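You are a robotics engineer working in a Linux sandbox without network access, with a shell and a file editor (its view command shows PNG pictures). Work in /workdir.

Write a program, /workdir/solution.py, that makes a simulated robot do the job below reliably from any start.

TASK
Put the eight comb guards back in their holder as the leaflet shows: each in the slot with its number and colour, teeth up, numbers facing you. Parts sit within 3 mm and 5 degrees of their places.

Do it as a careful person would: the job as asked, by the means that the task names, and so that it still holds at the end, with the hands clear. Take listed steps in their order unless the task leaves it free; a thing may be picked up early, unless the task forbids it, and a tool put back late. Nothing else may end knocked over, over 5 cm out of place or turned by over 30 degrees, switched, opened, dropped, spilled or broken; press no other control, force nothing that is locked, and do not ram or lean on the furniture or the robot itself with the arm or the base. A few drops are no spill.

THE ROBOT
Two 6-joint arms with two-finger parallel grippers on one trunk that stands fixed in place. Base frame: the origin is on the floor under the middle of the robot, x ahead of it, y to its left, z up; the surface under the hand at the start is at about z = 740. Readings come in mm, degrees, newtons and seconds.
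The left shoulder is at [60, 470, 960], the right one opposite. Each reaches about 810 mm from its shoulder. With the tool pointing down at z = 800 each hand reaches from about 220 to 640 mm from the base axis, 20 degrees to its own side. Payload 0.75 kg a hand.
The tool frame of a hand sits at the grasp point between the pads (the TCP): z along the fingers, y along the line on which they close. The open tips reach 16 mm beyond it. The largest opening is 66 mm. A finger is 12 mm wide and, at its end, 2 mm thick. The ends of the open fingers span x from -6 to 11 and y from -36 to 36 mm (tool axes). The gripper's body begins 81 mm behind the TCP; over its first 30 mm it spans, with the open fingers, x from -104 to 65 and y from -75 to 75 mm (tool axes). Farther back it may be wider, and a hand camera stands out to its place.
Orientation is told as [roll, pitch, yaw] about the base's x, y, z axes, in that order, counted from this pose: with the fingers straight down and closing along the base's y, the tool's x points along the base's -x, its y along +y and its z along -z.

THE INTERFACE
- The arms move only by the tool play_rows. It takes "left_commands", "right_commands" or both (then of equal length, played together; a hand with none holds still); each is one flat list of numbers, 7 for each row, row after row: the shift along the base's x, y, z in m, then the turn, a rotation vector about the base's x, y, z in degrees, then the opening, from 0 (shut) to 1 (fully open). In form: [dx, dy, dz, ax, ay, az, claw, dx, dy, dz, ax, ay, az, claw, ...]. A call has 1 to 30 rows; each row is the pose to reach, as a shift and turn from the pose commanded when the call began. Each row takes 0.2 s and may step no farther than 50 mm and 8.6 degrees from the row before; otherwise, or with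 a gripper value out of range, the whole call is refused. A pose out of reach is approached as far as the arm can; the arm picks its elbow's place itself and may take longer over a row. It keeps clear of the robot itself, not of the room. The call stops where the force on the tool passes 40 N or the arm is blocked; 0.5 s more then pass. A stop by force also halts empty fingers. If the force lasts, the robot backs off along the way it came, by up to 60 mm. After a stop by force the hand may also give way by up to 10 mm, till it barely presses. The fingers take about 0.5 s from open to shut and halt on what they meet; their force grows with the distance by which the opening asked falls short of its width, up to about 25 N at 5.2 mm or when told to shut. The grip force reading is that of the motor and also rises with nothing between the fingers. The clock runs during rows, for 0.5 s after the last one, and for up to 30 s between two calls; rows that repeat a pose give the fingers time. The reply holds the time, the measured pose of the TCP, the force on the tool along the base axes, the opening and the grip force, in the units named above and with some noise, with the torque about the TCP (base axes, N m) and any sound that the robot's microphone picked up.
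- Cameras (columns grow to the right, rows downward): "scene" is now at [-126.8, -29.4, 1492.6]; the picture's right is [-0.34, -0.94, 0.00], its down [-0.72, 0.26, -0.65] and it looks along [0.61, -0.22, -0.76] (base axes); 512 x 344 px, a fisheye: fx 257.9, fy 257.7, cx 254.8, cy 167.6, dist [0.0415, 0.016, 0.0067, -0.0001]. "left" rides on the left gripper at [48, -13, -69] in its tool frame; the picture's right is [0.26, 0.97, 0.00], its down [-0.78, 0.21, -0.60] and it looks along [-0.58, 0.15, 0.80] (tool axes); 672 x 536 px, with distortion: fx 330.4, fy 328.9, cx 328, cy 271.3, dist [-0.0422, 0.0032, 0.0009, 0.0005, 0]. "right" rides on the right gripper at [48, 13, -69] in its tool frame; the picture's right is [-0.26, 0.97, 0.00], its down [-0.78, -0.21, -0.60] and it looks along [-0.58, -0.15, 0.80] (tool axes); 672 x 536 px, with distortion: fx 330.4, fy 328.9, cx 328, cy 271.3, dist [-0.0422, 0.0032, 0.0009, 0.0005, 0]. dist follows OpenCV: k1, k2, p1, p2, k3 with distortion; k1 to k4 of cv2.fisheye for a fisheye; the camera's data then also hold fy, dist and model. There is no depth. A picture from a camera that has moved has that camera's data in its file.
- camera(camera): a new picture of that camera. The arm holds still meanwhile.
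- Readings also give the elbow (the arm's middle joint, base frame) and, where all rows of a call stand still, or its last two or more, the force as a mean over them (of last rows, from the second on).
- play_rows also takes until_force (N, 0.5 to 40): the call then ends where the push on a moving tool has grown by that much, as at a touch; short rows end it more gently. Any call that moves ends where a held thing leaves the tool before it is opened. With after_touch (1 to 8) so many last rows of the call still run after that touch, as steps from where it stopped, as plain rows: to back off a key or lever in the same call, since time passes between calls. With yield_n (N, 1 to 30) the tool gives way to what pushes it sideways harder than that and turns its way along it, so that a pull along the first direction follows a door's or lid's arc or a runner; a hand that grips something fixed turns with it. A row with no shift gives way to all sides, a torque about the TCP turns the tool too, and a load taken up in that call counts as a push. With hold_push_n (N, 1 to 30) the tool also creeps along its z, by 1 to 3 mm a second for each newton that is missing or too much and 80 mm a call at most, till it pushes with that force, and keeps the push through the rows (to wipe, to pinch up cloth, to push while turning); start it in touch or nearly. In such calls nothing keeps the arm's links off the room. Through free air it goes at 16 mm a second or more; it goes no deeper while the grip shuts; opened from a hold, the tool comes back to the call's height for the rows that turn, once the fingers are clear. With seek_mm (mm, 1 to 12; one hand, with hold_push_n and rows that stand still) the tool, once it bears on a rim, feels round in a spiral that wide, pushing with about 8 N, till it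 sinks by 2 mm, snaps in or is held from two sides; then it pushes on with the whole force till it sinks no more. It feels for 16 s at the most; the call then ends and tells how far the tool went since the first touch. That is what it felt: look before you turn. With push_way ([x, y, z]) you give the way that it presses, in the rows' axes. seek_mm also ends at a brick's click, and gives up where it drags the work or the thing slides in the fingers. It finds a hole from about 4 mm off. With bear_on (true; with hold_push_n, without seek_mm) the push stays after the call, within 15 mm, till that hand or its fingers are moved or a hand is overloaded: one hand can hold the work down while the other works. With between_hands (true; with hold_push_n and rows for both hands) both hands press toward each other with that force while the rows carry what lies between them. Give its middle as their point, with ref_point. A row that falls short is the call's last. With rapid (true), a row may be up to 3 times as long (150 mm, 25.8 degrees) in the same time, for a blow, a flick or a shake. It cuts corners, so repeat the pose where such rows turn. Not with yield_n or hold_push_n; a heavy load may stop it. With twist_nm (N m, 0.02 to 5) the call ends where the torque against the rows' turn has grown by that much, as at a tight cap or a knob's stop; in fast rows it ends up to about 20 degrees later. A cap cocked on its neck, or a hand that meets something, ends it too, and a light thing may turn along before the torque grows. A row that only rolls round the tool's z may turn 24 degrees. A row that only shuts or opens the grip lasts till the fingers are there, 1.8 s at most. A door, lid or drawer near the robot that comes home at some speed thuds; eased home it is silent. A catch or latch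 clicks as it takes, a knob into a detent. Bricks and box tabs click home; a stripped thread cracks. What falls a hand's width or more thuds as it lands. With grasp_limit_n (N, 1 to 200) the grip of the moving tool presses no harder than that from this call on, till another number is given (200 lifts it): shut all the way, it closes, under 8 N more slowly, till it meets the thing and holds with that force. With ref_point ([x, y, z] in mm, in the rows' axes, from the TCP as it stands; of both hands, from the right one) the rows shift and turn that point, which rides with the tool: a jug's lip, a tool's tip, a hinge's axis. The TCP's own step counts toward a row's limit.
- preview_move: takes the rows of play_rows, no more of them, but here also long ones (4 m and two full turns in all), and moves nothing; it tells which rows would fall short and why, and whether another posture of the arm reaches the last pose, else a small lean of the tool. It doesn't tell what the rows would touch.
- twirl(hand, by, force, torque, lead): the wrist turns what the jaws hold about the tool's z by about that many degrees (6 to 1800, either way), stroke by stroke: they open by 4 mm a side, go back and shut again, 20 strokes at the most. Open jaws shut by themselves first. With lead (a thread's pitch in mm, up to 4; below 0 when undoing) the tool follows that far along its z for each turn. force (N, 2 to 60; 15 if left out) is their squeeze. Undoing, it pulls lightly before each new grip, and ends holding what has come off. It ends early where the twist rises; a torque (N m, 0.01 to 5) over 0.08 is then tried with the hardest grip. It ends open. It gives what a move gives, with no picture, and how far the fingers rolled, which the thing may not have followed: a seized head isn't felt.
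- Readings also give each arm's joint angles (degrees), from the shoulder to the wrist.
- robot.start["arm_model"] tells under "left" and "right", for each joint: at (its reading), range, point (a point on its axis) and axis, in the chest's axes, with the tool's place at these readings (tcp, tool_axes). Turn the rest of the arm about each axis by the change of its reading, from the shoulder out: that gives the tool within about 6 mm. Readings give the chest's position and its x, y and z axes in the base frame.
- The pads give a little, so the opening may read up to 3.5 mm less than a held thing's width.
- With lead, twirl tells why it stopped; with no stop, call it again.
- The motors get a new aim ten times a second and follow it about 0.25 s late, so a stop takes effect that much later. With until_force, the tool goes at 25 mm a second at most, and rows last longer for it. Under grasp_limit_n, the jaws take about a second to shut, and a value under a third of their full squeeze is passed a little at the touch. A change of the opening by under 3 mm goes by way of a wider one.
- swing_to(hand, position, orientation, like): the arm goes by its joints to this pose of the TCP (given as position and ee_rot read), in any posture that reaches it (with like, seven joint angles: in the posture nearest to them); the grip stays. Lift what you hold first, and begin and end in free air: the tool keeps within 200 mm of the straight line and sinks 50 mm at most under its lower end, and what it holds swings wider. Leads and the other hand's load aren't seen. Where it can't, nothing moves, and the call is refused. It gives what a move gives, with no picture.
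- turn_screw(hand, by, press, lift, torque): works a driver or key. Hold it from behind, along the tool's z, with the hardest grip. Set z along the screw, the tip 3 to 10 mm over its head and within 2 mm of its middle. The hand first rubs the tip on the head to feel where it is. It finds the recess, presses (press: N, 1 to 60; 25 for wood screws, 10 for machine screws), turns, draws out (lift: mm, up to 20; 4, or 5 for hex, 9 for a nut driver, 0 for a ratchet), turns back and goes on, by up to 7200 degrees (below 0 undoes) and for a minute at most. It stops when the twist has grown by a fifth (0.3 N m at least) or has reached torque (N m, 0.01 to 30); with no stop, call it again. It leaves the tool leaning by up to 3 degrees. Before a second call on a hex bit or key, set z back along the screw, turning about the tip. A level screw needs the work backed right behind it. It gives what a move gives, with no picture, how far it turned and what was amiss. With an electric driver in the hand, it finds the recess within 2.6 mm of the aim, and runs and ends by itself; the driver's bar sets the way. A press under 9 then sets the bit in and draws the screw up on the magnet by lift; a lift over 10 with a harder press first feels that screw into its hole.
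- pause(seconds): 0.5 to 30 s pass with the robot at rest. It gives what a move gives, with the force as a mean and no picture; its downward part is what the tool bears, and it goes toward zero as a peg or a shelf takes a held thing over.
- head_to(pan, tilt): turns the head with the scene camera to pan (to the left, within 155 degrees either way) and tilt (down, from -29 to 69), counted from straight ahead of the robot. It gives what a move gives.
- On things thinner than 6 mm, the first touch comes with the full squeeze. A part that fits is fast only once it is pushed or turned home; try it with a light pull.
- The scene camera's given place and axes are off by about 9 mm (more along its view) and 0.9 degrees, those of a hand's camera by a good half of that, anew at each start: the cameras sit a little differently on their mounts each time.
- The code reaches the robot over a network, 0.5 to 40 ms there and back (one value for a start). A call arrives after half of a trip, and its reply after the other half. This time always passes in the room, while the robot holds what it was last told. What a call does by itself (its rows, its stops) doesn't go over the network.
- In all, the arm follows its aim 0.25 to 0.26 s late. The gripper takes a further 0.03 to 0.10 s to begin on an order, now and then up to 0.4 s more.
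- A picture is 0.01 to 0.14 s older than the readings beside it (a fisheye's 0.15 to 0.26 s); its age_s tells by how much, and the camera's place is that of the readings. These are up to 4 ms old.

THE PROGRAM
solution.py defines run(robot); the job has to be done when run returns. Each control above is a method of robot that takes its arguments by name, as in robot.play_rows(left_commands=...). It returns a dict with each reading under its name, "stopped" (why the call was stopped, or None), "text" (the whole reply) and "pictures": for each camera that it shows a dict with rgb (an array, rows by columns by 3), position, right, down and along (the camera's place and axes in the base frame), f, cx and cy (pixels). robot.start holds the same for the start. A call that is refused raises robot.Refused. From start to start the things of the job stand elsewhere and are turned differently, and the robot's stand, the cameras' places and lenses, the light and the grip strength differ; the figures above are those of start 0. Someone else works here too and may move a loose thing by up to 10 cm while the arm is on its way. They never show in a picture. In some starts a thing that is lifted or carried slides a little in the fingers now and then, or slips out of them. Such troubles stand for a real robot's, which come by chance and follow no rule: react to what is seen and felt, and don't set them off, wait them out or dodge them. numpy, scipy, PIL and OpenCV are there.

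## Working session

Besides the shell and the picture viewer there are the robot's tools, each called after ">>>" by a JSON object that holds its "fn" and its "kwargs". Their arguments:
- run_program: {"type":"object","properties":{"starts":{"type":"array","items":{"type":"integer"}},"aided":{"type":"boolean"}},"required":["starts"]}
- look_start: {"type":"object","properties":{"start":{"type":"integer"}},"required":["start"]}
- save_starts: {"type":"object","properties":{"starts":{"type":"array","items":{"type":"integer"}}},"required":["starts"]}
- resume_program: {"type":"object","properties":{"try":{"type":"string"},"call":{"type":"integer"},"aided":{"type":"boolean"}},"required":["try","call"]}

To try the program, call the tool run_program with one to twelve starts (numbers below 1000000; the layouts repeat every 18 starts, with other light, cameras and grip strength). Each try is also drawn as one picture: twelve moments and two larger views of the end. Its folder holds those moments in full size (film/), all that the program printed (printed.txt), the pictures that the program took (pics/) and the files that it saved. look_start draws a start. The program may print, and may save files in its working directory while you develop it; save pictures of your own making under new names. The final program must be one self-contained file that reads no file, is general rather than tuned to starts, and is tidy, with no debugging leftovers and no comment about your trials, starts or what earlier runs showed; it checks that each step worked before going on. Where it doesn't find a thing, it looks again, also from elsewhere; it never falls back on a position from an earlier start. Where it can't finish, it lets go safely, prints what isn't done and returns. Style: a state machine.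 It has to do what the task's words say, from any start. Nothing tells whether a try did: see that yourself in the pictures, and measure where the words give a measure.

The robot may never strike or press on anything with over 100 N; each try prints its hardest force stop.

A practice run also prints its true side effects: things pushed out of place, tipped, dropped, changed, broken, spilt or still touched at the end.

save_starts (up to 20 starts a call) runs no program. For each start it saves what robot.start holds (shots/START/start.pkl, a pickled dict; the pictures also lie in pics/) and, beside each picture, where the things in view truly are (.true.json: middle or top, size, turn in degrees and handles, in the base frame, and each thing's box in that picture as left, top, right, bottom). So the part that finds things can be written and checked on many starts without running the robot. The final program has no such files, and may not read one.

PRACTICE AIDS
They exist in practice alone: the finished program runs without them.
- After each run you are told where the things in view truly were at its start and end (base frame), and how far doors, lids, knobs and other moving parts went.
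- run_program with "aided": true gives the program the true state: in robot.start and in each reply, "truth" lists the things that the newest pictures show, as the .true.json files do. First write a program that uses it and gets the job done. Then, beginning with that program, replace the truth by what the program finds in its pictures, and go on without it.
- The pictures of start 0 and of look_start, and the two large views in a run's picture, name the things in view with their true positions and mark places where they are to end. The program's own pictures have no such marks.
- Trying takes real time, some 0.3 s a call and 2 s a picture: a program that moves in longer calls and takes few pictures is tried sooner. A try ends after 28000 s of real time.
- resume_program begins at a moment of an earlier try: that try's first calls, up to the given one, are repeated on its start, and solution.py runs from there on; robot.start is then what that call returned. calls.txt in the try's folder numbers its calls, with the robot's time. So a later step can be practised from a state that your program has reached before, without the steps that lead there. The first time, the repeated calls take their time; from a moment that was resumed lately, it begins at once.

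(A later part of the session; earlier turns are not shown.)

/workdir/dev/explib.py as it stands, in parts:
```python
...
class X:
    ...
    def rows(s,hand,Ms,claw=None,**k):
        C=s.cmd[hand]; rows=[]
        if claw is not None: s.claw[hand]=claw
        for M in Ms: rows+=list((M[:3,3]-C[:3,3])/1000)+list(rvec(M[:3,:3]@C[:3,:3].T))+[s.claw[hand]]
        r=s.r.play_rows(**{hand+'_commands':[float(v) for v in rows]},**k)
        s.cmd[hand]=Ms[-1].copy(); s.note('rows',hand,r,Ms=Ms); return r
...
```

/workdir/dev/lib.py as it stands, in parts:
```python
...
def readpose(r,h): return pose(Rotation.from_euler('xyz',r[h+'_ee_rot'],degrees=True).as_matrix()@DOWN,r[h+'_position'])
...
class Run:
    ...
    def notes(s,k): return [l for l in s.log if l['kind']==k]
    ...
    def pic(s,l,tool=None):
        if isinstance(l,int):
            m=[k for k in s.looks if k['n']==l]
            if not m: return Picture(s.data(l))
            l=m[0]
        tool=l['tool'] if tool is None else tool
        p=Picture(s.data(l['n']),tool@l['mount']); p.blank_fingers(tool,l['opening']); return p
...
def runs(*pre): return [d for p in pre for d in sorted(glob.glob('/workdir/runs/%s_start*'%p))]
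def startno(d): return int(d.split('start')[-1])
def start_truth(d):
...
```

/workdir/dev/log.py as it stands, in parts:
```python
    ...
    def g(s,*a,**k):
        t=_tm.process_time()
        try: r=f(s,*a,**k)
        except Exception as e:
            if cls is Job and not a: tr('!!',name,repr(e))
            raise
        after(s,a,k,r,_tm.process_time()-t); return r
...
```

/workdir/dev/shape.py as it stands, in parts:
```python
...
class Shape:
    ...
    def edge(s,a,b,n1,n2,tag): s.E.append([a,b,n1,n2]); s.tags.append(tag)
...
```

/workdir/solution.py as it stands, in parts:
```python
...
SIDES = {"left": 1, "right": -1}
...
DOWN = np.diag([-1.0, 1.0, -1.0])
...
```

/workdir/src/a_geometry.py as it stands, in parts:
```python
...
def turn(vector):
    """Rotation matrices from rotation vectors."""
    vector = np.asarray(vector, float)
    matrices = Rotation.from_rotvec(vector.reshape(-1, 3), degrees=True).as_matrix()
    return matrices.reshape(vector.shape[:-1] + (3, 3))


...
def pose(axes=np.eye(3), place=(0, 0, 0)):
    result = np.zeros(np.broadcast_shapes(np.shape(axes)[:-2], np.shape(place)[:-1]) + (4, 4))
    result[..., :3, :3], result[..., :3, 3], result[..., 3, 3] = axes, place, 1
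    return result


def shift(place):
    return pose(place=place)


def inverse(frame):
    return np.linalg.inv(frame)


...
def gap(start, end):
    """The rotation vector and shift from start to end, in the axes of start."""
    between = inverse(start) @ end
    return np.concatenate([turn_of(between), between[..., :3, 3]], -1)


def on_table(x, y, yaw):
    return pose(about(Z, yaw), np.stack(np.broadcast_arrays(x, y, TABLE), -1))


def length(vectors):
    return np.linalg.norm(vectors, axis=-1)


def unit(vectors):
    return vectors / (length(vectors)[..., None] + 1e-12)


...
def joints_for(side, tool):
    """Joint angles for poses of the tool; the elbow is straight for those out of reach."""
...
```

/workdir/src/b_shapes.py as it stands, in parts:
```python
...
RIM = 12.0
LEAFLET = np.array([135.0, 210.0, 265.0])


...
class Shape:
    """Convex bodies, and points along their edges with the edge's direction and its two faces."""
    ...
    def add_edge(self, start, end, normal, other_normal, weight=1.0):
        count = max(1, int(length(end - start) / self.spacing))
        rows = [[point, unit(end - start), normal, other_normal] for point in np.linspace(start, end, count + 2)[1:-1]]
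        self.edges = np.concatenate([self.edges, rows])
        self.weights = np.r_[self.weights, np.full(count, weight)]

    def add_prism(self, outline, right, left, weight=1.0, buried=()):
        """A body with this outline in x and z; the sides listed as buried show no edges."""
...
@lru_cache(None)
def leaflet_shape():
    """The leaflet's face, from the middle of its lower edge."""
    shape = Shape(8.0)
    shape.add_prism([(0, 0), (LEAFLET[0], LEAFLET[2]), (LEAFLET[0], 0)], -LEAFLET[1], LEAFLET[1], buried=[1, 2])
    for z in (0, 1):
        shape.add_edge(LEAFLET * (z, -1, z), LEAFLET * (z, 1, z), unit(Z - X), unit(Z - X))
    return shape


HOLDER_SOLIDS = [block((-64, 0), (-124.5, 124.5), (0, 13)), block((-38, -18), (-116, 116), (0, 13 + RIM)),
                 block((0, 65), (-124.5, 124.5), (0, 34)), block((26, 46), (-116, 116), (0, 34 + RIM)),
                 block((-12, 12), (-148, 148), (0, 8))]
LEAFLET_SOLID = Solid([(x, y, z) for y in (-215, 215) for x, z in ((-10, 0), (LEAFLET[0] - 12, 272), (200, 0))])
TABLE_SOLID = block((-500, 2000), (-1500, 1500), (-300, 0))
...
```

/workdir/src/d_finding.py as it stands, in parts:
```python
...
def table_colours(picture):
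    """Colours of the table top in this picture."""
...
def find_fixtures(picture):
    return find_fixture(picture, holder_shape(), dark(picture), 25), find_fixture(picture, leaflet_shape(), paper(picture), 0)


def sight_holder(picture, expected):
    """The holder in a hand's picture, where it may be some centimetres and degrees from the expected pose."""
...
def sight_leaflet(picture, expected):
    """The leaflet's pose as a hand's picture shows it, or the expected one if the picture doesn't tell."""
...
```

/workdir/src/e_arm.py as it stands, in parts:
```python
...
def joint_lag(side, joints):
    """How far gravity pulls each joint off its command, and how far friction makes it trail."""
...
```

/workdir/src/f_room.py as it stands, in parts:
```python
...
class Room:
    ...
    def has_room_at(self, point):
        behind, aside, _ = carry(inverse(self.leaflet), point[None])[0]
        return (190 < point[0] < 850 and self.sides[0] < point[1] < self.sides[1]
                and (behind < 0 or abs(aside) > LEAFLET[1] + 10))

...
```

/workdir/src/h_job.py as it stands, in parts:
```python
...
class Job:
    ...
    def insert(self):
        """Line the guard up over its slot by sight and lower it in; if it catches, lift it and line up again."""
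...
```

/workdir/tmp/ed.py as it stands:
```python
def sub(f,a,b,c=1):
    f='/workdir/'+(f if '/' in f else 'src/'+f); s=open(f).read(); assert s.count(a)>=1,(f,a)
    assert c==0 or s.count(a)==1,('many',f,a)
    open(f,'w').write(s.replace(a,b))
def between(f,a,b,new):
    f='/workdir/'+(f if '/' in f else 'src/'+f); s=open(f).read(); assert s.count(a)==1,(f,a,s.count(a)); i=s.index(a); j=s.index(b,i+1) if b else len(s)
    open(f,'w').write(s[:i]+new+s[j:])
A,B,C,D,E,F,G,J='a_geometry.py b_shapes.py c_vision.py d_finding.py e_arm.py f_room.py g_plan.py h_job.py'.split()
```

```bash
cd /workdir; cat dev/lib.py dev/rec.py tmp/t.py; cat tmp/h5.py
```

```text
import glob as _g, pickle, json, sys, time, os
for _f in sorted(_g.glob('/workdir/src/*.py')): exec(compile(open(_f).read(),_f,'exec'))
np.set_printoptions(precision=2,suppress=True,linewidth=170)
def gam(a,g=.75): return (255*(np.clip(a,0,255)/255.)**g).astype(np.uint8)
def oldpics(run):
    out=[]
    for l in pickle.load(open(run+'/log.pkl','rb')):
        if l['kind']=='pic':
            p=l['r']['pictures'][l['hand']]; p['hand']=l['hand']; p['truth']=l['r'].get('truth'); p['last']=l['last']; out.append(p)
    return out
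def readpose(r,h): return pose(Rotation.from_euler('xyz',r[h+'_ee_rot'],degrees=True).as_matrix()@DOWN,r[h+'_position'])
def image(pic,g=.75): return gam(255*pic.light**(1/2.2),g)
def draw(im,pic,shape,place,col=(0,255,0),sc=1,org=(0,0),blockers=(),rad=10):
    pts,_,_=visible_edges(pic,shape,place,blockers); uv=(pic.project(carry(place,pts))-org+.5)*sc-.5
    for u in uv: cv2.circle(im,(int(u[0]*16),int(u[1]*16)),rad,col,-1,cv2.LINE_AA,4)
def sheet(ims,cols,name='tmp/t0.png'):
    h=max(i.shape[0] for i in ims); w=max(i.shape[1] for i in ims)
    S=np.zeros((h*((len(ims)-1)//cols+1),w*cols,3),np.uint8)
    for k,i in enumerate(ims): S[k//cols*h:k//cols*h+i.shape[0],k%cols*w:k%cols*w+i.shape[1]]=i
    cv2.imwrite('/workdir/'+name,S[...,::-1])
def crop(pic,c,half,size,g=.75):
    org=np.round(np.array(c)-half).astype(int); sc=size/(2*half)
    M=np.array([[sc,0,(.5-org[0])*sc-.5],[0,sc,(.5-org[1])*sc-.5]])
    return cv2.warpAffine(image(pic,g),M,(size,size),flags=cv2.INTER_CUBIC),sc,org
def truth_guards(truth):
    out={}
    for t in truth or []:
        nm=t['name'].split()[0]
        if nm in NAMES: out[NAMES.index(nm)]=t
    return out
class Run:
    def __init__(s,d):
        s.d=d if d.startswith('/') else '/workdir/runs/'+d; s.log=pickle.load(open(s.d+'/log.pkl','rb'))
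        s.calls={l['n']:l for l in s.log if 'r' in l}; s.looks=[l for l in s.log if l['kind']=='look']
        s.files=dict(zip([n for n,l in s.calls.items() if l['kind']=='camera'],sorted([f for f in _g.glob(s.d+'/pics/*.png') if '/000_' not in f],key=lambda f:int(os.path.basename(f).split('_')[0]))))
    def notes(s,k): return [l for l in s.log if l['kind']==k]
    def data(s,n):
        c=s.calls[n]['args']['camera']; d=dict(s.calls[n]['r']['pictures'][c]); d['rgb']=cv2.imread(s.files[n])[...,::-1]; return d
    def pic(s,l,tool=None):
        if isinstance(l,int):
            m=[k for k in s.looks if k['n']==l]
            if not m: return Picture(s.data(l))
            l=m[0]
        tool=l['tool'] if tool is None else tool
        p=Picture(s.data(l['n']),tool@l['mount']); p.blank_fingers(tool,l['opening']); return p
def caldata():
    D={}
    for k in (0,1): D.update(pickle.load(open(f'/workdir/tmp/c1_{k}.pkl','rb')))
    return D
def viewdata():
    D={}
    for k in (0,1): D.update(pickle.load(open(f'/workdir/tmp/c2_{k}.pkl','rb')))
    return D
def calpic(R,k,camera):
    l=[a for a in R.looks if a['n']==k]
    if l: return R.pic(l[0],camera@inverse(l[0]['mount']))
    p=R.pic(k); p.camera=camera; return p
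import glob
def runs(*pre): return [d for p in pre for d in sorted(glob.glob('/workdir/runs/%s_start*'%p))]
def startno(d): return int(d.split('start')[-1])
def start_truth(d):
    out={}
    for f in glob.glob('/workdir/shots/%d/pics/*.true.json'%(startno(d)%18)):
        for t in json.load(open(f))['things']:
            nm=t['name'].split()[0]
            if nm in NAMES and 'comb' in t['name']:
                n=NAMES.index(nm); out[n]=on_table(*t['centre'][:2],t['yaw']+90)@shift((-(max(7,.3+3.16*n)-7)/2,0,0))
            elif t['name']=='comb guard leaflet': out['L']=t
    return out

# ---- dev recorder
import pickle as _pk, time as _tm
LOG=[]
np.set_printoptions(precision=2,suppress=True,linewidth=170)
class Rec:
    def __init__(s,robot): s._r=robot; s.start=robot.start; s.Refused=robot.Refused; s.n=0; s.truth={}; s._tr(robot.start)
    def _tr(s,r):
        for t in r.get('truth') or []: s.truth[t['name']]=t
    def __getattr__(s,name):
        def f(**k):
            r=getattr(s._r,name)(**k); s.n+=1; s._tr(r)
            e={a:b for a,b in r.items() if a!='pictures'}; e['pictures']={c:{a:b for a,b in p.items() if a!='rgb'} for c,p in r['pictures'].items()}
            LOG.append(dict(kind=name,n=s.n,args=k,r=e)); return r
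        return f
def note(kind,**k): LOG.append(dict(kind=kind,**k))
def dump(): _pk.dump(LOG,open('log.pkl','wb'))
_look=Arm.look
def _look2(s):
    p=_look(s); p.n=s.robot.n
    note('look',n=p.n,hand=s.name,joints=s.joints.copy(),opening=s.opening,mount=s.mount,tool=s.tool,faults=s.faults.copy()); return p
Arm.look=_look2
def truth_pose(t):
    n=NAMES.index(t['name'].split()[0])
    return on_table(*t['centre'][:2],t['yaw']+90)@shift((-(max(7,.3+3.16*n)-7)/2,0,0))
"""compact trace: t.py RUNPREFIX [from to]"""
import sys,glob,re
for d in sorted(glob.glob('/workdir/runs/'+sys.argv[1]+'*')):
    L=open(d+'/trace.txt').read().splitlines()
    if len(sys.argv)>2:
        for l in L:
            if int(sys.argv[2])<=int(l.split()[0])<=int(sys.argv[3]): print(l[:125])
        continue
    print('#',d.split('/')[-1]); out=[]; overs=0
    for l in L:
        w=l.split()
        if w[1]=='==': out.append('%s:%s'%(w[0],' '.join(x for x in w[4:-1] if x!='o62').replace('left','L').replace('right','R')) if w[3]=='approach' else w[0]+':'+w[3])
        elif w[1]=='!!': out.append('\n   !!%s %s'%(w[0],' '.join(w[2:])[:110]))
        elif w[1]=='forget': out.append('forget '+w[2])
        elif w[1]=='over': overs+=1
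        elif w[1]=='insert':
            if overs>6: out.append('(%d overs)'%overs)
            overs=0
        elif w[1]=='anyhow': out.append('anyhow %s %s'%(w[3],w[4]))
        elif w[1]=='track' and float(w[4].split('/')[0])<.5 and w[3] not in('yellow','teal','pink'): out.append('low%s %s'%(w[0],w[4]))
    print(' | '.join(out))
import sys; sys.path.insert(0,'dev')
from lib import *
P0=dict(x0=-64,xm=0,x1=65,hw=124.4,zb=-.5,z1=13,z2=34,s1=-28.3,s2=36.2,r1=25,r2=46,ox=9.6,oy=25.5,ix=7.8,iy=23.6,l1=-21.9,l2=-21.9,lx=6.3,ly=10.4,lc=-10.4)
K=list(P0)
def build(v):
    p=dict(zip(K,v)); shape=Shape(3.0001)
    shape.add_box((p['x0'],p['xm']),(-p['hw'],p['hw']),(p['zb'],p['z1'])); shape.add_box((p['xm'],p['x1']),(-p['hw'],p['hw']),(p['zb'],p['z2']))
    for n in range(8):
        k='12'[n//4]; x,y,z,r=p['s'+k],90-60*(n%4),p['z'+k],p['r'+k]
        shape.add_rectangle(np.array([x+p['l'+k],y+p['lc'],z+.1]),(p['lx'],p['ly']),2.0)
        shape.add_box((x-p['ox'],x+p['ox']),(y-p['oy'],y+p['oy']),(z,r)); shape.add_rectangle(np.array([x,y,r]),(p['ix'],p['iy']))
    return shape
V=[]
for d in runs('019','020'):
    R=Run(d); st=R.notes('state'); H=st[1]['room']['H']; F=R.notes('fit'); wood=F[-1]['wood']
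    ns=[s['n'] for s in st if s['name']=='release'][1::4]+sorted({f['n'] for f in F})[-2:]
    for n in ns:
        hs=[h for h in R.notes('hfit') if h['n']==n]; s=[s for s in st if s['n']>=n][0]['room']
        if hs:
            p=R.pic(n); p.grain; p.camera=inverse(hs[0]['pose'])@p.camera
            G={f['what']:inverse(hs[0]['pose'])@f['pose'] for f in F if f['n']==n and f['share']>.65}
            if G: V.append([p,G,[(so,slot(k)) for k in s['seated'] for so in guard_solids(k)]]); del p.__dict__['grain']
    for l in R.looks[3:16:5]:
        p=R.pic(l); p.wood=wood; f=sight_holder(p,H)
        if f.share>.6: p.camera=inverse(f.pose)@p.camera; V.append([p,{},[]]); del p.__dict__['grain']
print(len(V),sum(len(v[1]) for v in V))
v=np.array([P0[k] for k in K],float)
for v_ in V:
    for n,g in v_[1].items(): v_[1][n]=shift((g[0,3],g[1,3],slot(n)[2,3]))
for it,reach in enumerate((4,3,3,2,2,2)):
    S=build(v); dS=[(build(v+1e-4*e).edges[:,0]-S.edges[:,0])/1e-4 for e in np.eye(len(v))]; dS=np.array(dS)
    Hs=np.eye(len(v))*1.0; b=(np.array([P0[k] for k in K])-v)*1.0; Hs[1,1]+=1e4; back=[]; errs=[]
    for p,G,bl in V:
        rows=[];m=6+3*len(G)
        def obs(W,Dn,w):
            px,ac=p.normals(W,Dn); off,con=p.find_edges(px,ac,reach); sl=((p.project(W+.01*np.eye(3)[:,None])-px)*ac).sum(2).T*100
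            return sl,off,np.sqrt(w*np.clip((con-3)/15,0,1)/(1+(off/(.2*reach))**2))
        eye=p.camera[:3,3]; idx=S.seen_from(eye); W=S.edges[idx,0]; k=p.shows(p.project(W))&(angle_between(W-eye,p.camera[:3,2])<60)
        for so,fr in bl:
            lo=carry(inverse(fr),np.r_[[eye],W]); k&=~so.hides(lo[0],lo[1:],1.5)
        idx=idx[k]; W=W[k]; sl,off,w=obs(W,S.edges[idx,1],S.weights[idx]); errs.append(np.median(np.abs(off)))
        Jl=np.c_[np.cross(W,sl),sl,np.zeros((len(W),m-6))]*w[:,None]; Jg=(dS[:,idx]*sl).sum(2).T*w[:,None]; r=off*w
        for j,(n,g) in enumerate(G.items()):
            pt,dr,wt=visible_edges(p,guard_shape(n),g,[(s,np.eye(4)) for s in HOLDER_SOLIDS]+[x for x in bl if not np.allclose(x[1],slot(n))])
            if len(pt)<20: continue
            W=carry(g,pt); sl,off,w=obs(W,dr@g[:3,:3].T,wt); J2=np.zeros((len(W),m)); J2[:,:6]=np.c_[np.cross(W,sl),sl]
            J2[:,6+3*j:9+3*j]=np.c_[np.cross(W-g[:3,3],sl)[:,2],sl[:,:2]]
            Jl=np.r_[Jl,J2*w[:,None]]; Jg=np.r_[Jg,np.zeros((len(W),len(v)))]; r=np.r_[r,off*w]
        A=np.linalg.inv(Jl.T@Jl+1e-2*np.eye(m)); C=Jg.T@Jl
        Hs+=Jg.T@Jg-C@A@C.T; b+=Jg.T@r-C@A@Jl.T@r; back.append((A,Jl.T@r,C))
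    dv=np.linalg.solve(Hs,b); v=v+dv; rot=[]
    for (p,G,bl),(A,g,C) in zip(V,back):
        x=A@(g-C.T@dv); p.camera=inverse(nudge(np.r_[np.degrees(x[:3]),x[3:6]]))@p.camera; rot.append(np.degrees(x[:3]))
        for j,n in enumerate(G): G[n]=shift((x[7+3*j],x[8+3*j],0))@G[n]@pose(about(Z,np.degrees(x[6+3*j])))
    print(it,'err %.3f'%np.mean(errs),np.mean(rot,0),' '.join('%s=%.2f'%kv for kv in zip(K,v)),flush=True)
print('guard x',[np.mean([G[n][0,3] for _,G,_ in V if n in G]).round(2) for n in range(8)])
```

```bash
cd /workdir; grep -h " over " runs/020_start4[89]/trace.txt | cut -c1-70 | head -70; ls runs | tail -22 | tr '\n' ' '; cat tmp/l3.py | head -30
```

```text
123   over (16.0, 0) -0.2 -0.2 -0.0 -0.0 -1.1 1.1 False q 49.8 58.2
125   over (16.0, 0) 0.1 0.3 0.2 -0.3 1.7 -0.6 False q 49.9 58.3
127   over (16.0, 0) -0.1 0.1 0.0 0.1 0.3 0.2 False q 49.9 58.2
129   over (7.0, 0) 0.1 0.2 0.1 0.5 -0.5 -1.1 False q 50.9 58.3
131   over (0, 0) 0.1 0.1 -0.1 1.1 -0.5 0.4 False q 51.4 58.6
176   over (16.0, 0) 0.2 -0.1 -0.1 -0.7 0.2 -1.2 False q 56.4 48.1
178   over (16.0, 0) -0.1 -0.0 0.2 1.4 1.5 0.6 False q 56.5 47.6
180   over (16.0, 0) -0.0 -0.0 -0.0 0.4 -0.2 1.3 False q 56.4 47.7
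182   over (16.0, 0) -0.3 -0.2 0.1 1.0 -0.9 1.7 False q 56.4 47.6
184   over (7.0, 0) -0.1 0.8 -0.2 0.1 0.4 -1.3 False q 57.1 48.5
186   over (0, 0) 0.0 0.1 -0.1 0.7 -0.1 0.3 False q 57.4 49.4
206   over (16.0, 0) 0.1 -0.5 -0.1 0.8 0.6 4.1 False q 65.0 26.8
208   over (16.0, 0) 0.2 -0.2 -0.2 0.4 1.1 5.0 False q 65.9 24.5
210   over (16.0, 0) -0.5 0.3 0.2 -0.7 -2.1 -5.7 False q 65.5 27.4
212   over (16.0, 0) -0.2 0.2 -0.1 -1.7 -1.6 -4.7 False q 65.3 27.6
214   over (7.0, 0) 0.0 0.3 -0.0 0.7 -0.3 -0.0 False q 66.0 27.1
216   over (0, 0) 0.3 -0.1 -0.2 0.8 0.7 5.2 False q 65.2 29.4
219   over (16.0, 0.6) 0.4 -0.7 0.2 1.4 2.4 5.0 False q 65.0 26.9
221   over (16.0, 0.6) -0.2 0.6 0.0 -0.7 -1.6 -6.6 False q 66.3 26.1
223   over (16.0, 0.6) -0.2 -0.0 -0.1 -0.6 -1.5 -5.3 False q 65.4 27.8
225   over (16.0, 0.6) -0.3 0.1 -0.2 -0.1 -1.3 -3.1 False q 66.8 24.4
227   over (7.0, 0.6) -0.0 0.6 -0.3 0.1 -0.6 -3.2 False q 66.8 26.4
230   over (16.0, -0.6) 0.4 -0.8 -0.2 2.0 2.6 4.7 False q 64.9 27.1
232   over (16.0, -0.6) 0.1 0.2 0.1 -0.4 0.8 3.1 False q 65.2 26.4
234   over (16.0, -0.6) 0.2 0.1 0.2 2.6 1.0 2.1 False q 65.5 25.9
236   over (16.0, -0.6) -0.5 -0.1 0.1 -0.5 -1.5 -5.5 False q 65.1 28.4
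238   over (7.0, -0.6) 0.5 -0.8 -0.1 3.1 2.4 9.4 False q 65.3 27.3
241   over (16.0, 1.2) 0.0 0.3 -0.2 -1.0 -0.7 -2.5 False q 65.8 26.3
243   over (16.0, 1.2) -0.2 0.2 -0.1 -0.3 -0.8 -1.0 False q 66.4 25.1
245   over (16.0, 1.2) -0.2 0.1 -0.1 -0.2 -1.6 -3.1 False q 66.2 25.5
247   over (16.0, 1.2) 0.7 -0.6 -0.3 2.2 3.3 11.1 False q 66.0 23.7
249   over (7.0, 1.2) -0.2 2.5 -0.2 -1.4 0.1 2.3 False q 66.4 26.2
251   over (0, 0.0) 0.5 0.1 -0.1 0.7 0.2 1.7 False q 62.8 35.9
274   over (16.0, 0) -0.0 0.2 -0.1 -1.5 0.0 -1.5 False q 51.0 65.5
276   over (16.0, 0) 0.1 -0.2 -0.0 0.1 1.2 1.2 False q 51.0 65.2
278   over (16.0, 0) -0.1 0.1 0.2 -0.9 -0.2 -1.9 False q 51.0 65.7
280   over (16.0, 0) 0.1 0.2 0.2 -0.4 0.7 -0.0 False q 51.0 65.3
282   over (7.0, 0) 0.1 -0.0 0.0 0.1 -0.2 -0.2 False q 51.8 65.8
284   over (0, 0) -0.0 -0.2 -0.0 0.8 0.3 0.1 False q 52.8 65.4
331   over (16.0, 0) 0.1 -0.0 -0.0 0.8 1.2 -1.3 False q 42.5 76.9
333   over (16.0, 0) 0.0 -0.0 0.2 0.1 0.3 0.4 False q 42.3 76.9
335   over (7.0, 0) -0.0 0.6 -0.1 0.2 0.5 -0.2 False q 43.2 77.2
337   over (0, 0) 0.1 -0.1 0.0 0.3 0.5 0.4 False q 43.8 77.9
359   over (16.0, 0) 0.2 0.1 -0.0 -1.3 -0.5 -0.7 False q 50.8 60.2
361   over (16.0, 0) -0.1 -0.1 0.1 0.2 -0.4 -0.2 False q 50.7 60.3
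363   over (7.0, 0) 0.0 0.3 0.0 0.3 0.5 0.6 False q 51.5 60.5
365   over (0, 0) 0.0 -0.0 -0.0 0.3 0.1 0.8 False q 52.0 61.1
414   over (16.0, 0) -0.1 -0.9 0.1 -0.1 -0.9 -1.2 False q 56.0 59.3
416   over (16.0, 0) -0.4 0.2 0.1 -0.3 -1.1 -0.6 False q 56.1 58.4
418   over (16.0, 0) 0.3 -0.2 0.1 0.8 0.9 0.8 False q 56.1 58.3
420   over (16.0, 0) -0.1 0.1 -0.0 0.5 -0.1 0.1 False q 56.3 58.0
422   over (7.0, 0) 0.1 0.8 0.0 0.2 -0.3 1.0 False q 57.0 58.3
424   over (0, 0) 0.1 0.2 0.2 0.9 -0.2 0.7 False q 57.7 58.8
471   over (16.0, 0) -0.1 -1.5 0.3 0.7 -1.2 -0.7 False q 48.6 82.1
473   over (16.0, 0) -0.2 -0.1 -0.1 -0.6 0.6 -0.6 False q 48.4 81.4
475   over (16.0, 0) -0.0 0.1 -0.1 -1.0 0.0 -0.9 False q 48.3 81.5
477   over (16.0, 0) -0.0 0.0 -0.1 -0.5 0.0 -0.4 False q 48.3 81.4
479   over (7.0, 0) -0.1 1.1 -0.3 -0.1 -0.4 0.6 False q 49.4 81.0
481   over (0, 0) -0.0 -0.1 -0.0 0.0 -0.4 0.2 False q 50.5 81.6
149   over (16.0, 0) -0.1 -0.2 0.0 1.0 -0.6 -0.5 False q 48.0 61.8
151   over (16.0, 0) -0.0 -0.1 -0.1 0.5 -0.4 -0.7 False q 48.0 61.8
153   over (16.0, 0) -0.0 -0.2 -0.0 0.7 -0.5 -0.3 False q 48.0 61.8
155   over (16.0, 0) 0.1 -0.0 0.2 0.2 0.3 -0.2 False q 47.9 61.8
157   over (7.0, 0) 0.1 0.5 0.0 0.1 0.5 0.1 False q 48.6 62.3
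159   over (0, 0) 0.1 -0.2 -0.0 1.0 0.3 0.4 False q 49.0 63.2
180   over (16.0, 0) 0.3 -1.0 -0.1 0.8 0.2 -1.5 False q 53.0 60.3
182   over (16.0, 0) -0.0 -0.0 -0.1 0.0 0.3 -1.0 False q 52.9 59.9
184   over (7.0, 0) -0.3 0.8 0.2 0.1 -0.3 0.2 False q 53.9 59.5
186   over (0, 0) 0.0 0.2 -0.1 0.6 -0.2 0.2 False q 54.5 60.1
208   over (16.0, 0) 0.3 -0.4 -0.1 -0.5 0.7 -1.8 False q 64.1 43.2
015_start0 016_start0 017_start0 018_start0 019_start36 019_start37 019_start38 019_start39 019_start40 019_start41 020_start42 020_start43 020_start44 020_start45 020_start46 020_start47 020_start48 020_start49 020_start50 020_start51 020_start52 020_start53 import sys; sys.path.insert(0,'dev')
from lib import *
for d in runs('019','020')[int(sys.argv[1])::4]:
    R=Run(d); st=R.notes('state'); s1=st[1]; H=s1['room']['H']; L=L0=s1['room']['L']; P=[]; Ls=[]
    wood=R.notes('fit')[-1]['wood']
    for l in R.looks:
        if l['n']<s1['n'] and l['opening']>60 and length(l['tool'][:2,3]-H[:2,3])<260:
            p=R.pic(l); p.wood=wood; f=sight_holder(p,H)
            if f.share>.5:
                p.camera=H@inverse(f.pose)@p.camera; L=sight_leaflet(p,L); P.append(p); Ls.append(gap(L0,L))
    g=np.median(Ls,0); x=np.r_[g[3],g[4],g[2],135,3,265,210]
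    t=np.linspace(.03,.97,40)[:,None]
    def pts(x):
        c=np.array([(0,-x[6],x[4]),(0,x[6],x[4]),(x[3],x[6],x[5]),(x[3],-x[6],x[5])]); c=carry(L0@pose(about(Z,x[2]),(x[0],x[1],0)),c); e=np.roll(c,-1,0)
        return np.concatenate([a+t*(b-a) for a,b in zip(c,e)]),np.repeat(unit(e-c),40,0)
    for reach in (12,8,5,3,2):
        E=[]; W,Dn=pts(x)
        for p in P:
            px,ac=p.normals(W,Dn); k=p.shows(px)&(angle_between(W-p.camera[:3,3],p.camera[:3,2])<55)
            if k.sum()>3:
                off,con=p.find_edges(px[k],ac[k],reach); E.append((p,k,px[k]+off[:,None]*ac[k],ac[k],np.clip((con-3)/15,0,1)))
        res=lambda x:np.concatenate([((f-p.project(pts(x)[0][k]))*a).sum(1)*w for p,k,f,a,w in E])
        r=least_squares(res,x,loss='cauchy',f_scale=reach/4); x=r.x
    print(startno(d),x,'med res %.2f'%np.median(np.abs(r.fun)),sum(e[1].reshape(4,40).sum(1) for e in E),flush=True)
```

```bash
cd /workdir; cat tmp/q.py; export OMP_NUM_THREADS=1 OPENBLAS_NUM_THREADS=1; cat > tmp/j1.py <<'E'
import sys; sys.path.insert(0,'dev')
from lib import *
R=Run(runs(sys.argv[1])[0] if '_' not in sys.argv[1] else sys.argv[1]); a,b=int(sys.argv[2]),int(sys.argv[3])
cmd={}
for n,l in sorted(R.calls.items()):
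    if l['kind']=='swing_to':
        h=l['args']['hand']; cmd[h]=pose(Rotation.from_euler('xyz',l['args']['orientation'],degrees=True).as_matrix()@DOWN,l['args']['position'])
    if l['kind']=='play_rows':
        h='left' if 'left_commands' in l['args'] else 'right'; rows=np.reshape(l['args'][h+'_commands'],(-1,7))
        T=pose(turn(rows[:,3:6])@cmd[h][:3,:3],cmd[h][:3,3]+1000*rows[:,:3]); cmd[h]=T[-1]
        if a<=n<=b:
            q=joints_for(SIDES[h],T); m=joints_for(SIDES[h],readpose(l['r'],h)); sag,drag=joint_lag(SIDES[h],m)
            ja=np.array(l['r'][h+'_joint angles'])
            print(n,len(rows),'q2',q[[0,-2,-1],1]+sag[1],'got %.2f'%m[1],'| q3',q[[0,-2,-1],2]+sag[2],'got %.2f'%m[2],'read',ja[[1,3]],'drag',drag[1:3],'dt %.1f'%(l['r']['t']-R.calls[n-1]['r'].get('t',0)))
E
python tmp/j1.py 020_start48 204 251
```

```text
import sys; sys.path.insert(0,'dev')
from lib import *
R=Run(sys.argv[1])
for n in range(int(sys.argv[2]),int(sys.argv[3])+1):
    c=R.calls[n]; r=c['r']
    h=[k.split('_')[0] for k in c['args'] if k.endswith('_commands')]
    if h:
        h=h[0]; rows=np.array(c['args'][h+'_commands']).reshape(-1,7)
        print(n,h,len(rows),'last',rows[-1]*[1000,1000,1000,1,1,1,66],'pos',np.array(r[h+'_position']),'q',np.delete(r[h+'_joint angles'],2),'w',r[h+'_width'],'F',np.array(r[h+'_contact_force']),r['stopped'] or '')
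    else: print(n,c['kind'],c['args'] if c['kind']!='swing_to' else c['args']['hand'])
205 13 q2 [58.23 66.29 64.81] got 65.00 | q3 [37.04 27.37 27.84] got 26.82 read [65.1 26.6] drag [1.48 0.47] dt 458.4
207 5 q2 [66.34 67.07 65.59] got 65.85 | q3 [26.4  25.77 26.25] got 24.54 read [65.9 24.6] drag [1.48 0.47] dt 460.1
209 5 q2 [64.52 64.3  65.78] got 65.46 | q3 [24.96 26.06 25.59] got 27.36 read [65.5 27.2] drag [1.48 0.47] dt 461.9
211 5 q2 [64.13 63.7  65.19] got 65.32 | q3 [26.94 26.48 26.95] got 27.61 read [65.4 27.4] drag [1.48 0.47] dt 463.6
213 5 q2 [66.65 67.32 65.83] got 65.99 | q3 [27.19 27.04 27.51] got 27.14 read [66.  27.1] drag [1.48 0.47] dt 465.4
215 5 q2 [64.65 64.15 65.63] got 65.24 | q3 [27.56 29.77 29.3 ] got 29.36 read [65.3 29.2] drag [1.48 0.47] dt 467.1
217 7 q2 [63.91 63.3  64.78] got 65.00 | q3 [28.93 27.28 27.75] got 27.14 read [65.  27.1] drag [1.48 0.47] dt 469.4
218 4 q2 [66.34 66.7  65.21] got 64.97 | q3 [27.57 27.77 27.3 ] got 26.86 read [65.  26.8] drag [1.48 0.47] dt 1.3
220 5 q2 [66.3  67.23 65.75] got 66.25 | q3 [26.43 25.47 25.94] got 26.09 read [66.3 26. ] drag [1.49 0.47] dt 472.4
222 5 q2 [64.91 64.03 65.52] got 65.35 | q3 [26.51 26.99 26.52] got 27.75 read [65.5 27.5] drag [1.48 0.47] dt 474.2
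224 5 q2 [66.69 67.16 65.68] got 66.79 | q3 [27.33 25.61 26.08] got 24.41 read [66.7 24.7] drag [1.49 0.47] dt 475.9
226 5 q2 [65.45 64.81 66.29] got 66.76 | q3 [24.83 27.06 26.59] got 26.37 read [66.7 26.4] drag [1.49 0.47] dt 477.7
228 7 q2 [65.42 64.98 66.46] got 65.67 | q3 [25.94 23.61 24.08] got 24.62 read [65.8 24.4] drag [1.48 0.47] dt 479.8
229 6 q2 [64.33 63.14 64.62] got 64.93 | q3 [25.04 29.01 28.54] got 27.10 read [65.1 26.8] drag [1.48 0.47] dt 1.8
231 5 q2 [64.93 64.96 64.96] got 65.24 | q3 [27.53 28.09 27.62] got 26.36 read [65.1 26.7] drag [1.48 0.47] dt 483.3
233 4 q2 [66.58 66.8  65.32] got 65.46 | q3 [26.78 27.34 26.87] got 25.86 read [65.5 25.8] drag [1.48 0.47] dt 484.9
235 4 q2 [64.13 62.96 64.44] got 65.13 | q3 [26.28 28.78 28.31] got 28.43 read [65.  28.6] drag [1.48 0.47] dt 486.4
237 4 q2 [66.47 66.72 65.23] got 65.27 | q3 [28.85 29.36 28.89] got 27.26 read [65.1 27.5] drag [1.48 0.47] dt 488.2
239 4 q2 [63.93 63.74 65.22] got 65.00 | q3 [26.84 26.54 27.01] got 27.97 read [65.1 27.8] drag [1.48 0.47] dt 489.9
240 4 q2 [66.34 67.67 66.18] got 65.76 | q3 [27.55 24.7  25.17] got 26.29 read [65.8 26.3] drag [1.48 0.47] dt 1.3
242 4 q2 [67.1  67.32 65.84] got 66.37 | q3 [25.87 25.32 25.79] got 25.11 read [66.4 25.1] drag [1.49 0.47] dt 492.8
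244 4 q2 [65.03 64.37 65.86] got 66.22 | q3 [25.53 26.51 26.04] got 25.52 read [66.2 25.6] drag [1.49 0.47] dt 494.5
246 4 q2 [64.88 64.66 66.15] got 65.97 | q3 [25.09 24.65 25.12] got 23.74 read [66.1 23.6] drag [1.48 0.47] dt 496.1
248 9 q2 [67.31 67.81 66.32] got 66.36 | q3 [24.17 27.09 26.62] got 26.25 read [66.3 26.3] drag [1.49 0.47] dt 498.6
250 6 q2 [65.01 61.81 63.28] got 62.75 | q3 [26.67 35.7  35.23] got 35.91 read [62.7 36. ] drag [1.47 0.47] dt 500.7
```

```bash
cd /workdir; export OMP_NUM_THREADS=1 OPENBLAS_NUM_THREADS=1; python - <<'E'
import sys; sys.path.insert(0,'tmp')
from ed import *
sub(B,'LEAFLET = np.array([135.0, 210.0, 265.0])\n','LEAFLET = np.array([(0, 209.5, 5), (145, 209.5, 265)])\n')
between(B,'def leaflet_shape():','HOLDER_SOLIDS =','''def leaflet_shape():
    """The leaflet's face, from the point on the table under the middle of its lower edge."""
    shape = Shape(8.0)
    (_, half, low), (depth, _, high) = LEAFLET
    shape.add_prism([(0, low), (depth, high), (depth, low)], -half, half, buried=[1, 2])
    for corner in LEAFLET:
        shape.add_edge(corner * (1, -1, 1), corner, unit(Z - X), unit(Z - X))
    return shape


''')
sub(B,'((-10, 0), (LEAFLET[0] - 12, 272), (200, 0))','((-12, 0), (138, 272), (155, 272), (200, 0))')
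sub(F,'abs(aside) > LEAFLET[1] + 10','abs(aside) > LEAFLET[0, 1] + 10')
E
cat > tmp/l4.py <<'E'
import sys; sys.path.insert(0,'dev')
from lib import *
for d in runs('019','020')[int(sys.argv[1])::2]:
    R=Run(d); st=R.notes('state'); H=st[1]['room']['H']
    n=[k for k,l in R.calls.items() if l['kind']=='camera' and l['args']['camera']=='scene'][0]
    p=R.pic(n); p.wood=np.median(np.r_[table_colours(p),[(0.4,.25,.12)]],0).astype(np.float32)
    (h,hs),(l,ls)=find_fixtures(p)
    t=start_truth(d)['L']; T=on_table(*t['centre'][:2],t['yaw']+90)@shift((-t['size'][1]/2,0,0))
    L=H@inverse(h)@l
    print(startno(d),'%.2f %.2f'%(hs,ls),gap(T,L)[2:5],T[:2,3],H[:2,3],flush=True)
E
python tmp/l4.py 0 > tmp/o0 & python tmp/l4.py 1 > tmp/o1; wait; cat tmp/o0 tmp/o1
```

```text
Traceback (most recent call last):
  File "/workdir/tmp/l4.py", line 8, in <module>
    t=start_truth(d)['L']; T=on_table(*t['centre'][:2],t['yaw']+90)@shift((-t['size'][1]/2,0,0))
      ~~~~~~~~~~~~~~^^^^^
KeyError: 'L'
Traceback (most recent call last):
  File "/workdir/tmp/l4.py", line 8, in <module>
    t=start_truth(d)['L']; T=on_table(*t['centre'][:2],t['yaw']+90)@shift((-t['size'][1]/2,0,0))
      ~~~~~~~~~~~~~~^^^^^
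KeyError: 'L'
```

```bash
cd /workdir; ls shots | tr '\n' ' '; ls shots/1/pics; python - <<'E'
import json,glob
for f in glob.glob('/workdir/shots/1/pics/*scene*.true.json'):
    for t in json.load(open(f))['things']:
        if 'comb' not in t['name'] or 'leaf' in t['name'] or 'holder' in t['name']: print(t)
E
cat tmp/l1.py | head -20
```

```text
0 1 10 11 12 13 14 15 16 17 2 3 4 5 6 7 8 9 000_left.json
000_left.png
000_left.true.json
000_right.json
000_right.png
000_right.true.json
000_scene.json
000_scene.png
000_scene.true.json
import sys; sys.path.insert(0,'dev')
from lib import *
for d in runs('019','020')[int(sys.argv[1])::2]:
    R=Run(d); st=R.notes('state'); s0,s1=st[0]['room'],st[1]; F={l['hand']:l['faults'] for l in R.looks}; H=s1['room']['H']; L=L0=s1['room']['L']; o=[]; sh=[]
    wood=R.notes('fit')[-1]['wood']
    for l in R.looks:
        if l['n']<s1['n'] and l['opening']>60 and length(l['tool'][:2,3]-H[:2,3])<260:
            p=R.pic(l); p.wood=wood; f=sight_holder(p,H); sh.append(f.share)
            if f.share>.4:
                p.camera=H@inverse(f.pose)@p.camera; L2=sight_leaflet(p,L)
                if L2 is not L: o.append('%.0f,%.0f,%.0f,%.1f'%(*gap(L0,L2)[3:],gap(L0,L2)[2]))
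                L=L2
    print(startno(d),'holder %.2f %.2f %.2f'%(min(sh),sorted(sh)[1],np.median(sh)),' '.join(o),flush=True)
```

```bash
cd /workdir; python - <<'E'
import json,glob,collections
c=collections.Counter()
for f in sorted(glob.glob('/workdir/shots/*/pics/*.true.json')):
    for t in json.load(open(f))['things']:
        c[t['name']]+=1
        if 'leaf' in t['name']: print(f.split('/')[3],t)
print(c)
E
ls runs/019_start36; grep -i -h leaflet runs/019_start36/*.txt | head -3 | cut -c1-300
```

```text
13 {'name': 'comb guard leaflet', 'centre': [789.0, 113.0, 873.0], 'size': [420.0, 193.0, 265.0], 'yaw': -92.0, 'tilt': 0, 'foot_top_z': [740.0, 1005.0], 'box': [8, 313, 350, 561]}
13 {'name': 'comb guard leaflet', 'centre': [789.0, 113.0, 873.0], 'size': [420.0, 193.0, 265.0], 'yaw': -92.0, 'tilt': 0, 'foot_top_z': [740.0, 1005.0], 'box': [370, 309, 666, 561]}
13 {'name': 'comb guard leaflet', 'centre': [789.0, 113.0, 873.0], 'size': [420.0, 193.0, 265.0], 'yaw': -92.0, 'tilt': 0, 'foot_top_z': [740.0, 1005.0], 'box': [110, 4, 234, 96]}
3 {'name': 'comb guard leaflet', 'centre': [792.0, 120.0, 873.0], 'size': [420.0, 193.0, 265.0], 'yaw': -88.0, 'tilt': 0, 'foot_top_z': [740.0, 1005.0], 'box': [-5, 321, 405, 561]}
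3 {'name': 'comb guard leaflet', 'centre': [792.0, 120.0, 873.0], 'size': [420.0, 193.0, 265.0], 'yaw': -88.0, 'tilt': 0, 'foot_top_z': [740.0, 1005.0], 'box': [396, 326, 644, 561]}
3 {'name': 'comb guard leaflet', 'centre': [792.0, 120.0, 873.0], 'size': [420.0, 193.0, 265.0], 'yaw': -88.0, 'tilt': 0, 'foot_top_z': [740.0, 1005.0], 'box': [60, 26, 192, 133]}
8 {'name': 'comb guard leaflet', 'centre': [775.0, -239.0, 873.0], 'size': [420.0, 193.0, 265.0], 'yaw': -94.0, 'tilt': 0, 'foot_top_z': [740.0, 1005.0], 'box': [-23, 303, 233, 560]}
8 {'name': 'comb guard leaflet', 'centre': [775.0, -239.0, 873.0], 'size': [420.0, 193.0, 265.0], 'yaw': -94.0, 'tilt': 0, 'foot_top_z': [740.0, 1005.0], 'box': [287, 248, 639, 526]}
8 {'name': 'comb guard leaflet', 'centre': [775.0, -239.0, 873.0], 'size': [420.0, 193.0, 265.0], 'yaw': -94.0, 'tilt': 0, 'foot_top_z': [740.0, 1005.0], 'box': [240, 165, 339, 238]}
9 {'name': 'comb guard leaflet', 'centre': [774.0, -58.0, 873.0], 'size': [420.0, 193.0, 265.0], 'yaw': -80.0, 'tilt': 0, 'foot_top_z': [740.0, 1005.0], 'box': [-28, 336, 270, 561]}
9 {'name': 'comb guard leaflet', 'centre': [774.0, -58.0, 873.0], 'size': [420.0, 193.0, 265.0], 'yaw': -80.0, 'tilt': 0, 'foot_top_z': [740.0, 1005.0], 'box': [408, 216, 685, 561]}
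9 {'name': 'comb guard leaflet', 'centre': [774.0, -58.0, 873.0], 'size': [420.0, 193.0, 265.0], 'yaw': -80.0, 'tilt': 0, 'foot_top_z': [740.0, 1005.0], 'box': [119, 36, 242, 139]}
Counter({'yellow comb guard': 54, 'teal comb guard': 54, 'pink comb guard': 54, 'green comb guard': 54, 'orange comb guard': 54, 'blue comb guard': 54, 'red comb guard': 54, 'white comb guard': 54, 'comb guard leaflet': 12})
calls.txt
film
film.png
log.pkl
pics
printed.txt
solution.py
trace.txt
```

```bash
cd /workdir; export OMP_NUM_THREADS=1 OPENBLAS_NUM_THREADS=1; cat > tmp/l4.py <<'E'
import sys; sys.path.insert(0,'dev')
from lib import *
for d in runs('019','020')[int(sys.argv[1])::2]:
    R=Run(d); st=R.notes('state'); s1=st[1]; H=s1['room']['H']; wood=R.notes('fit')[-1]['wood']
    n=[k for k,l in R.calls.items() if l['kind']=='camera' and l['args']['camera']=='scene'][0]
    p=R.pic(n); p.wood=np.median(np.r_[table_colours(p),[(0.4,.25,.12)]],0).astype(np.float32)
    (h,hs),(l,ls)=find_fixtures(p); L=H@inverse(h)@l; g=[]
    for k in R.looks:
        if k['n']<s1['n'] and k['opening']>60 and length(k['tool'][:2,3]-H[:2,3])<260:
            p=R.pic(k); p.wood=wood; f=sight_holder(p,H)
            if f.share>.4:
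                p.camera=H@inverse(f.pose)@p.camera; L2=sight_leaflet(p,L)
                if L2 is not L: g.append(gap(L,L2))
    t=start_truth(d).get('L'); T=t and on_table(*t['centre'][:2],t['yaw']+90)@shift((-t['size'][1]/2,0,0))
    print(startno(d),'%.2f %.2f'%(hs,ls),'hand',len(g),np.median(g,0)[2:5] if g else '','truth',t and gap(L,T)[2:5],'L in H',gap(H,L)[2:5].round(),flush=True)
E
python tmp/l4.py 0 > tmp/o0 & python tmp/l4.py 1 > tmp/o1; wait; cat tmp/o0 tmp/o1
```

```text
36 1.32 1.48 hand 12 [ 0.9  -3.4  -0.18] truth None L in H [ -6. 126.  51.]
38 1.34 1.26 hand 13 [ -2.67 -10.62   5.63] truth None L in H [  0. 169.   7.]
40 1.32 1.52 hand 12 [ 0.03 -2.3  -5.9 ] truth None L in H [  2. 154.  53.]
42 1.18 1.45 hand 10 [ 0.91  8.93 -2.46] truth None L in H [ -6. 141.  53.]
44 1.23 1.49 hand 19 [-0.04 -3.29 -2.25] truth [ -0.22 -15.26  -7.61] L in H [ -4. 135. -60.]
46 1.32 1.44 hand 9 [ 0.81 -6.69 -0.17] truth None L in H [  2. 170. -74.]
48 1.25 1.42 hand 12 [ 1.49 -5.2  -4.05] truth None L in H [  1. 159.  48.]
50 1.16 1.28 hand 11 [ 1.31 12.26 10.9 ] truth None L in H [-11. 106. -70.]
52 1.29 1.55 hand 11 [-0.36 -0.6   2.14] truth None L in H [ -9. 133. -93.]
37 1.31 1.35 hand 11 [ 3.01 -9.17 -2.96] truth None L in H [  9. 140. -76.]
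39 1.19 1.52 hand 11 [1.78 1.06 1.54] truth [ 1.47 -3.89 -4.61] L in H [  0. 145.  85.]
41 1.30 1.21 hand 9 [ -2.98 -12.33   2.17] truth None L in H [  0. 162. -27.]
43 1.17 1.48 hand 12 [ 1.83 -4.56 -9.33] truth None L in H [  5. 143.  50.]
45 1.32 1.41 hand 10 [ 0.92 -9.82 -0.64] truth [  1.22 -15.24  -1.05] L in H [  9. 143. -51.]
47 1.24 1.46 hand 8 [ 1.25  2.4  -5.3 ] truth None L in H [  1. 143. -94.]
49 1.27 1.44 hand 11 [-0.05 -4.4  -0.55] truth [  0.13 -12.34   1.3 ] L in H [ -2. 152.  86.]
51 1.34 1.34 hand 11 [ -0.19 -10.98   0.89] truth None L in H [  2. 135.  95.]
53 1.24 1.09 hand 10 [ -0.3  -10.88  -3.61] truth None L in H [  1. 168.  46.]
```

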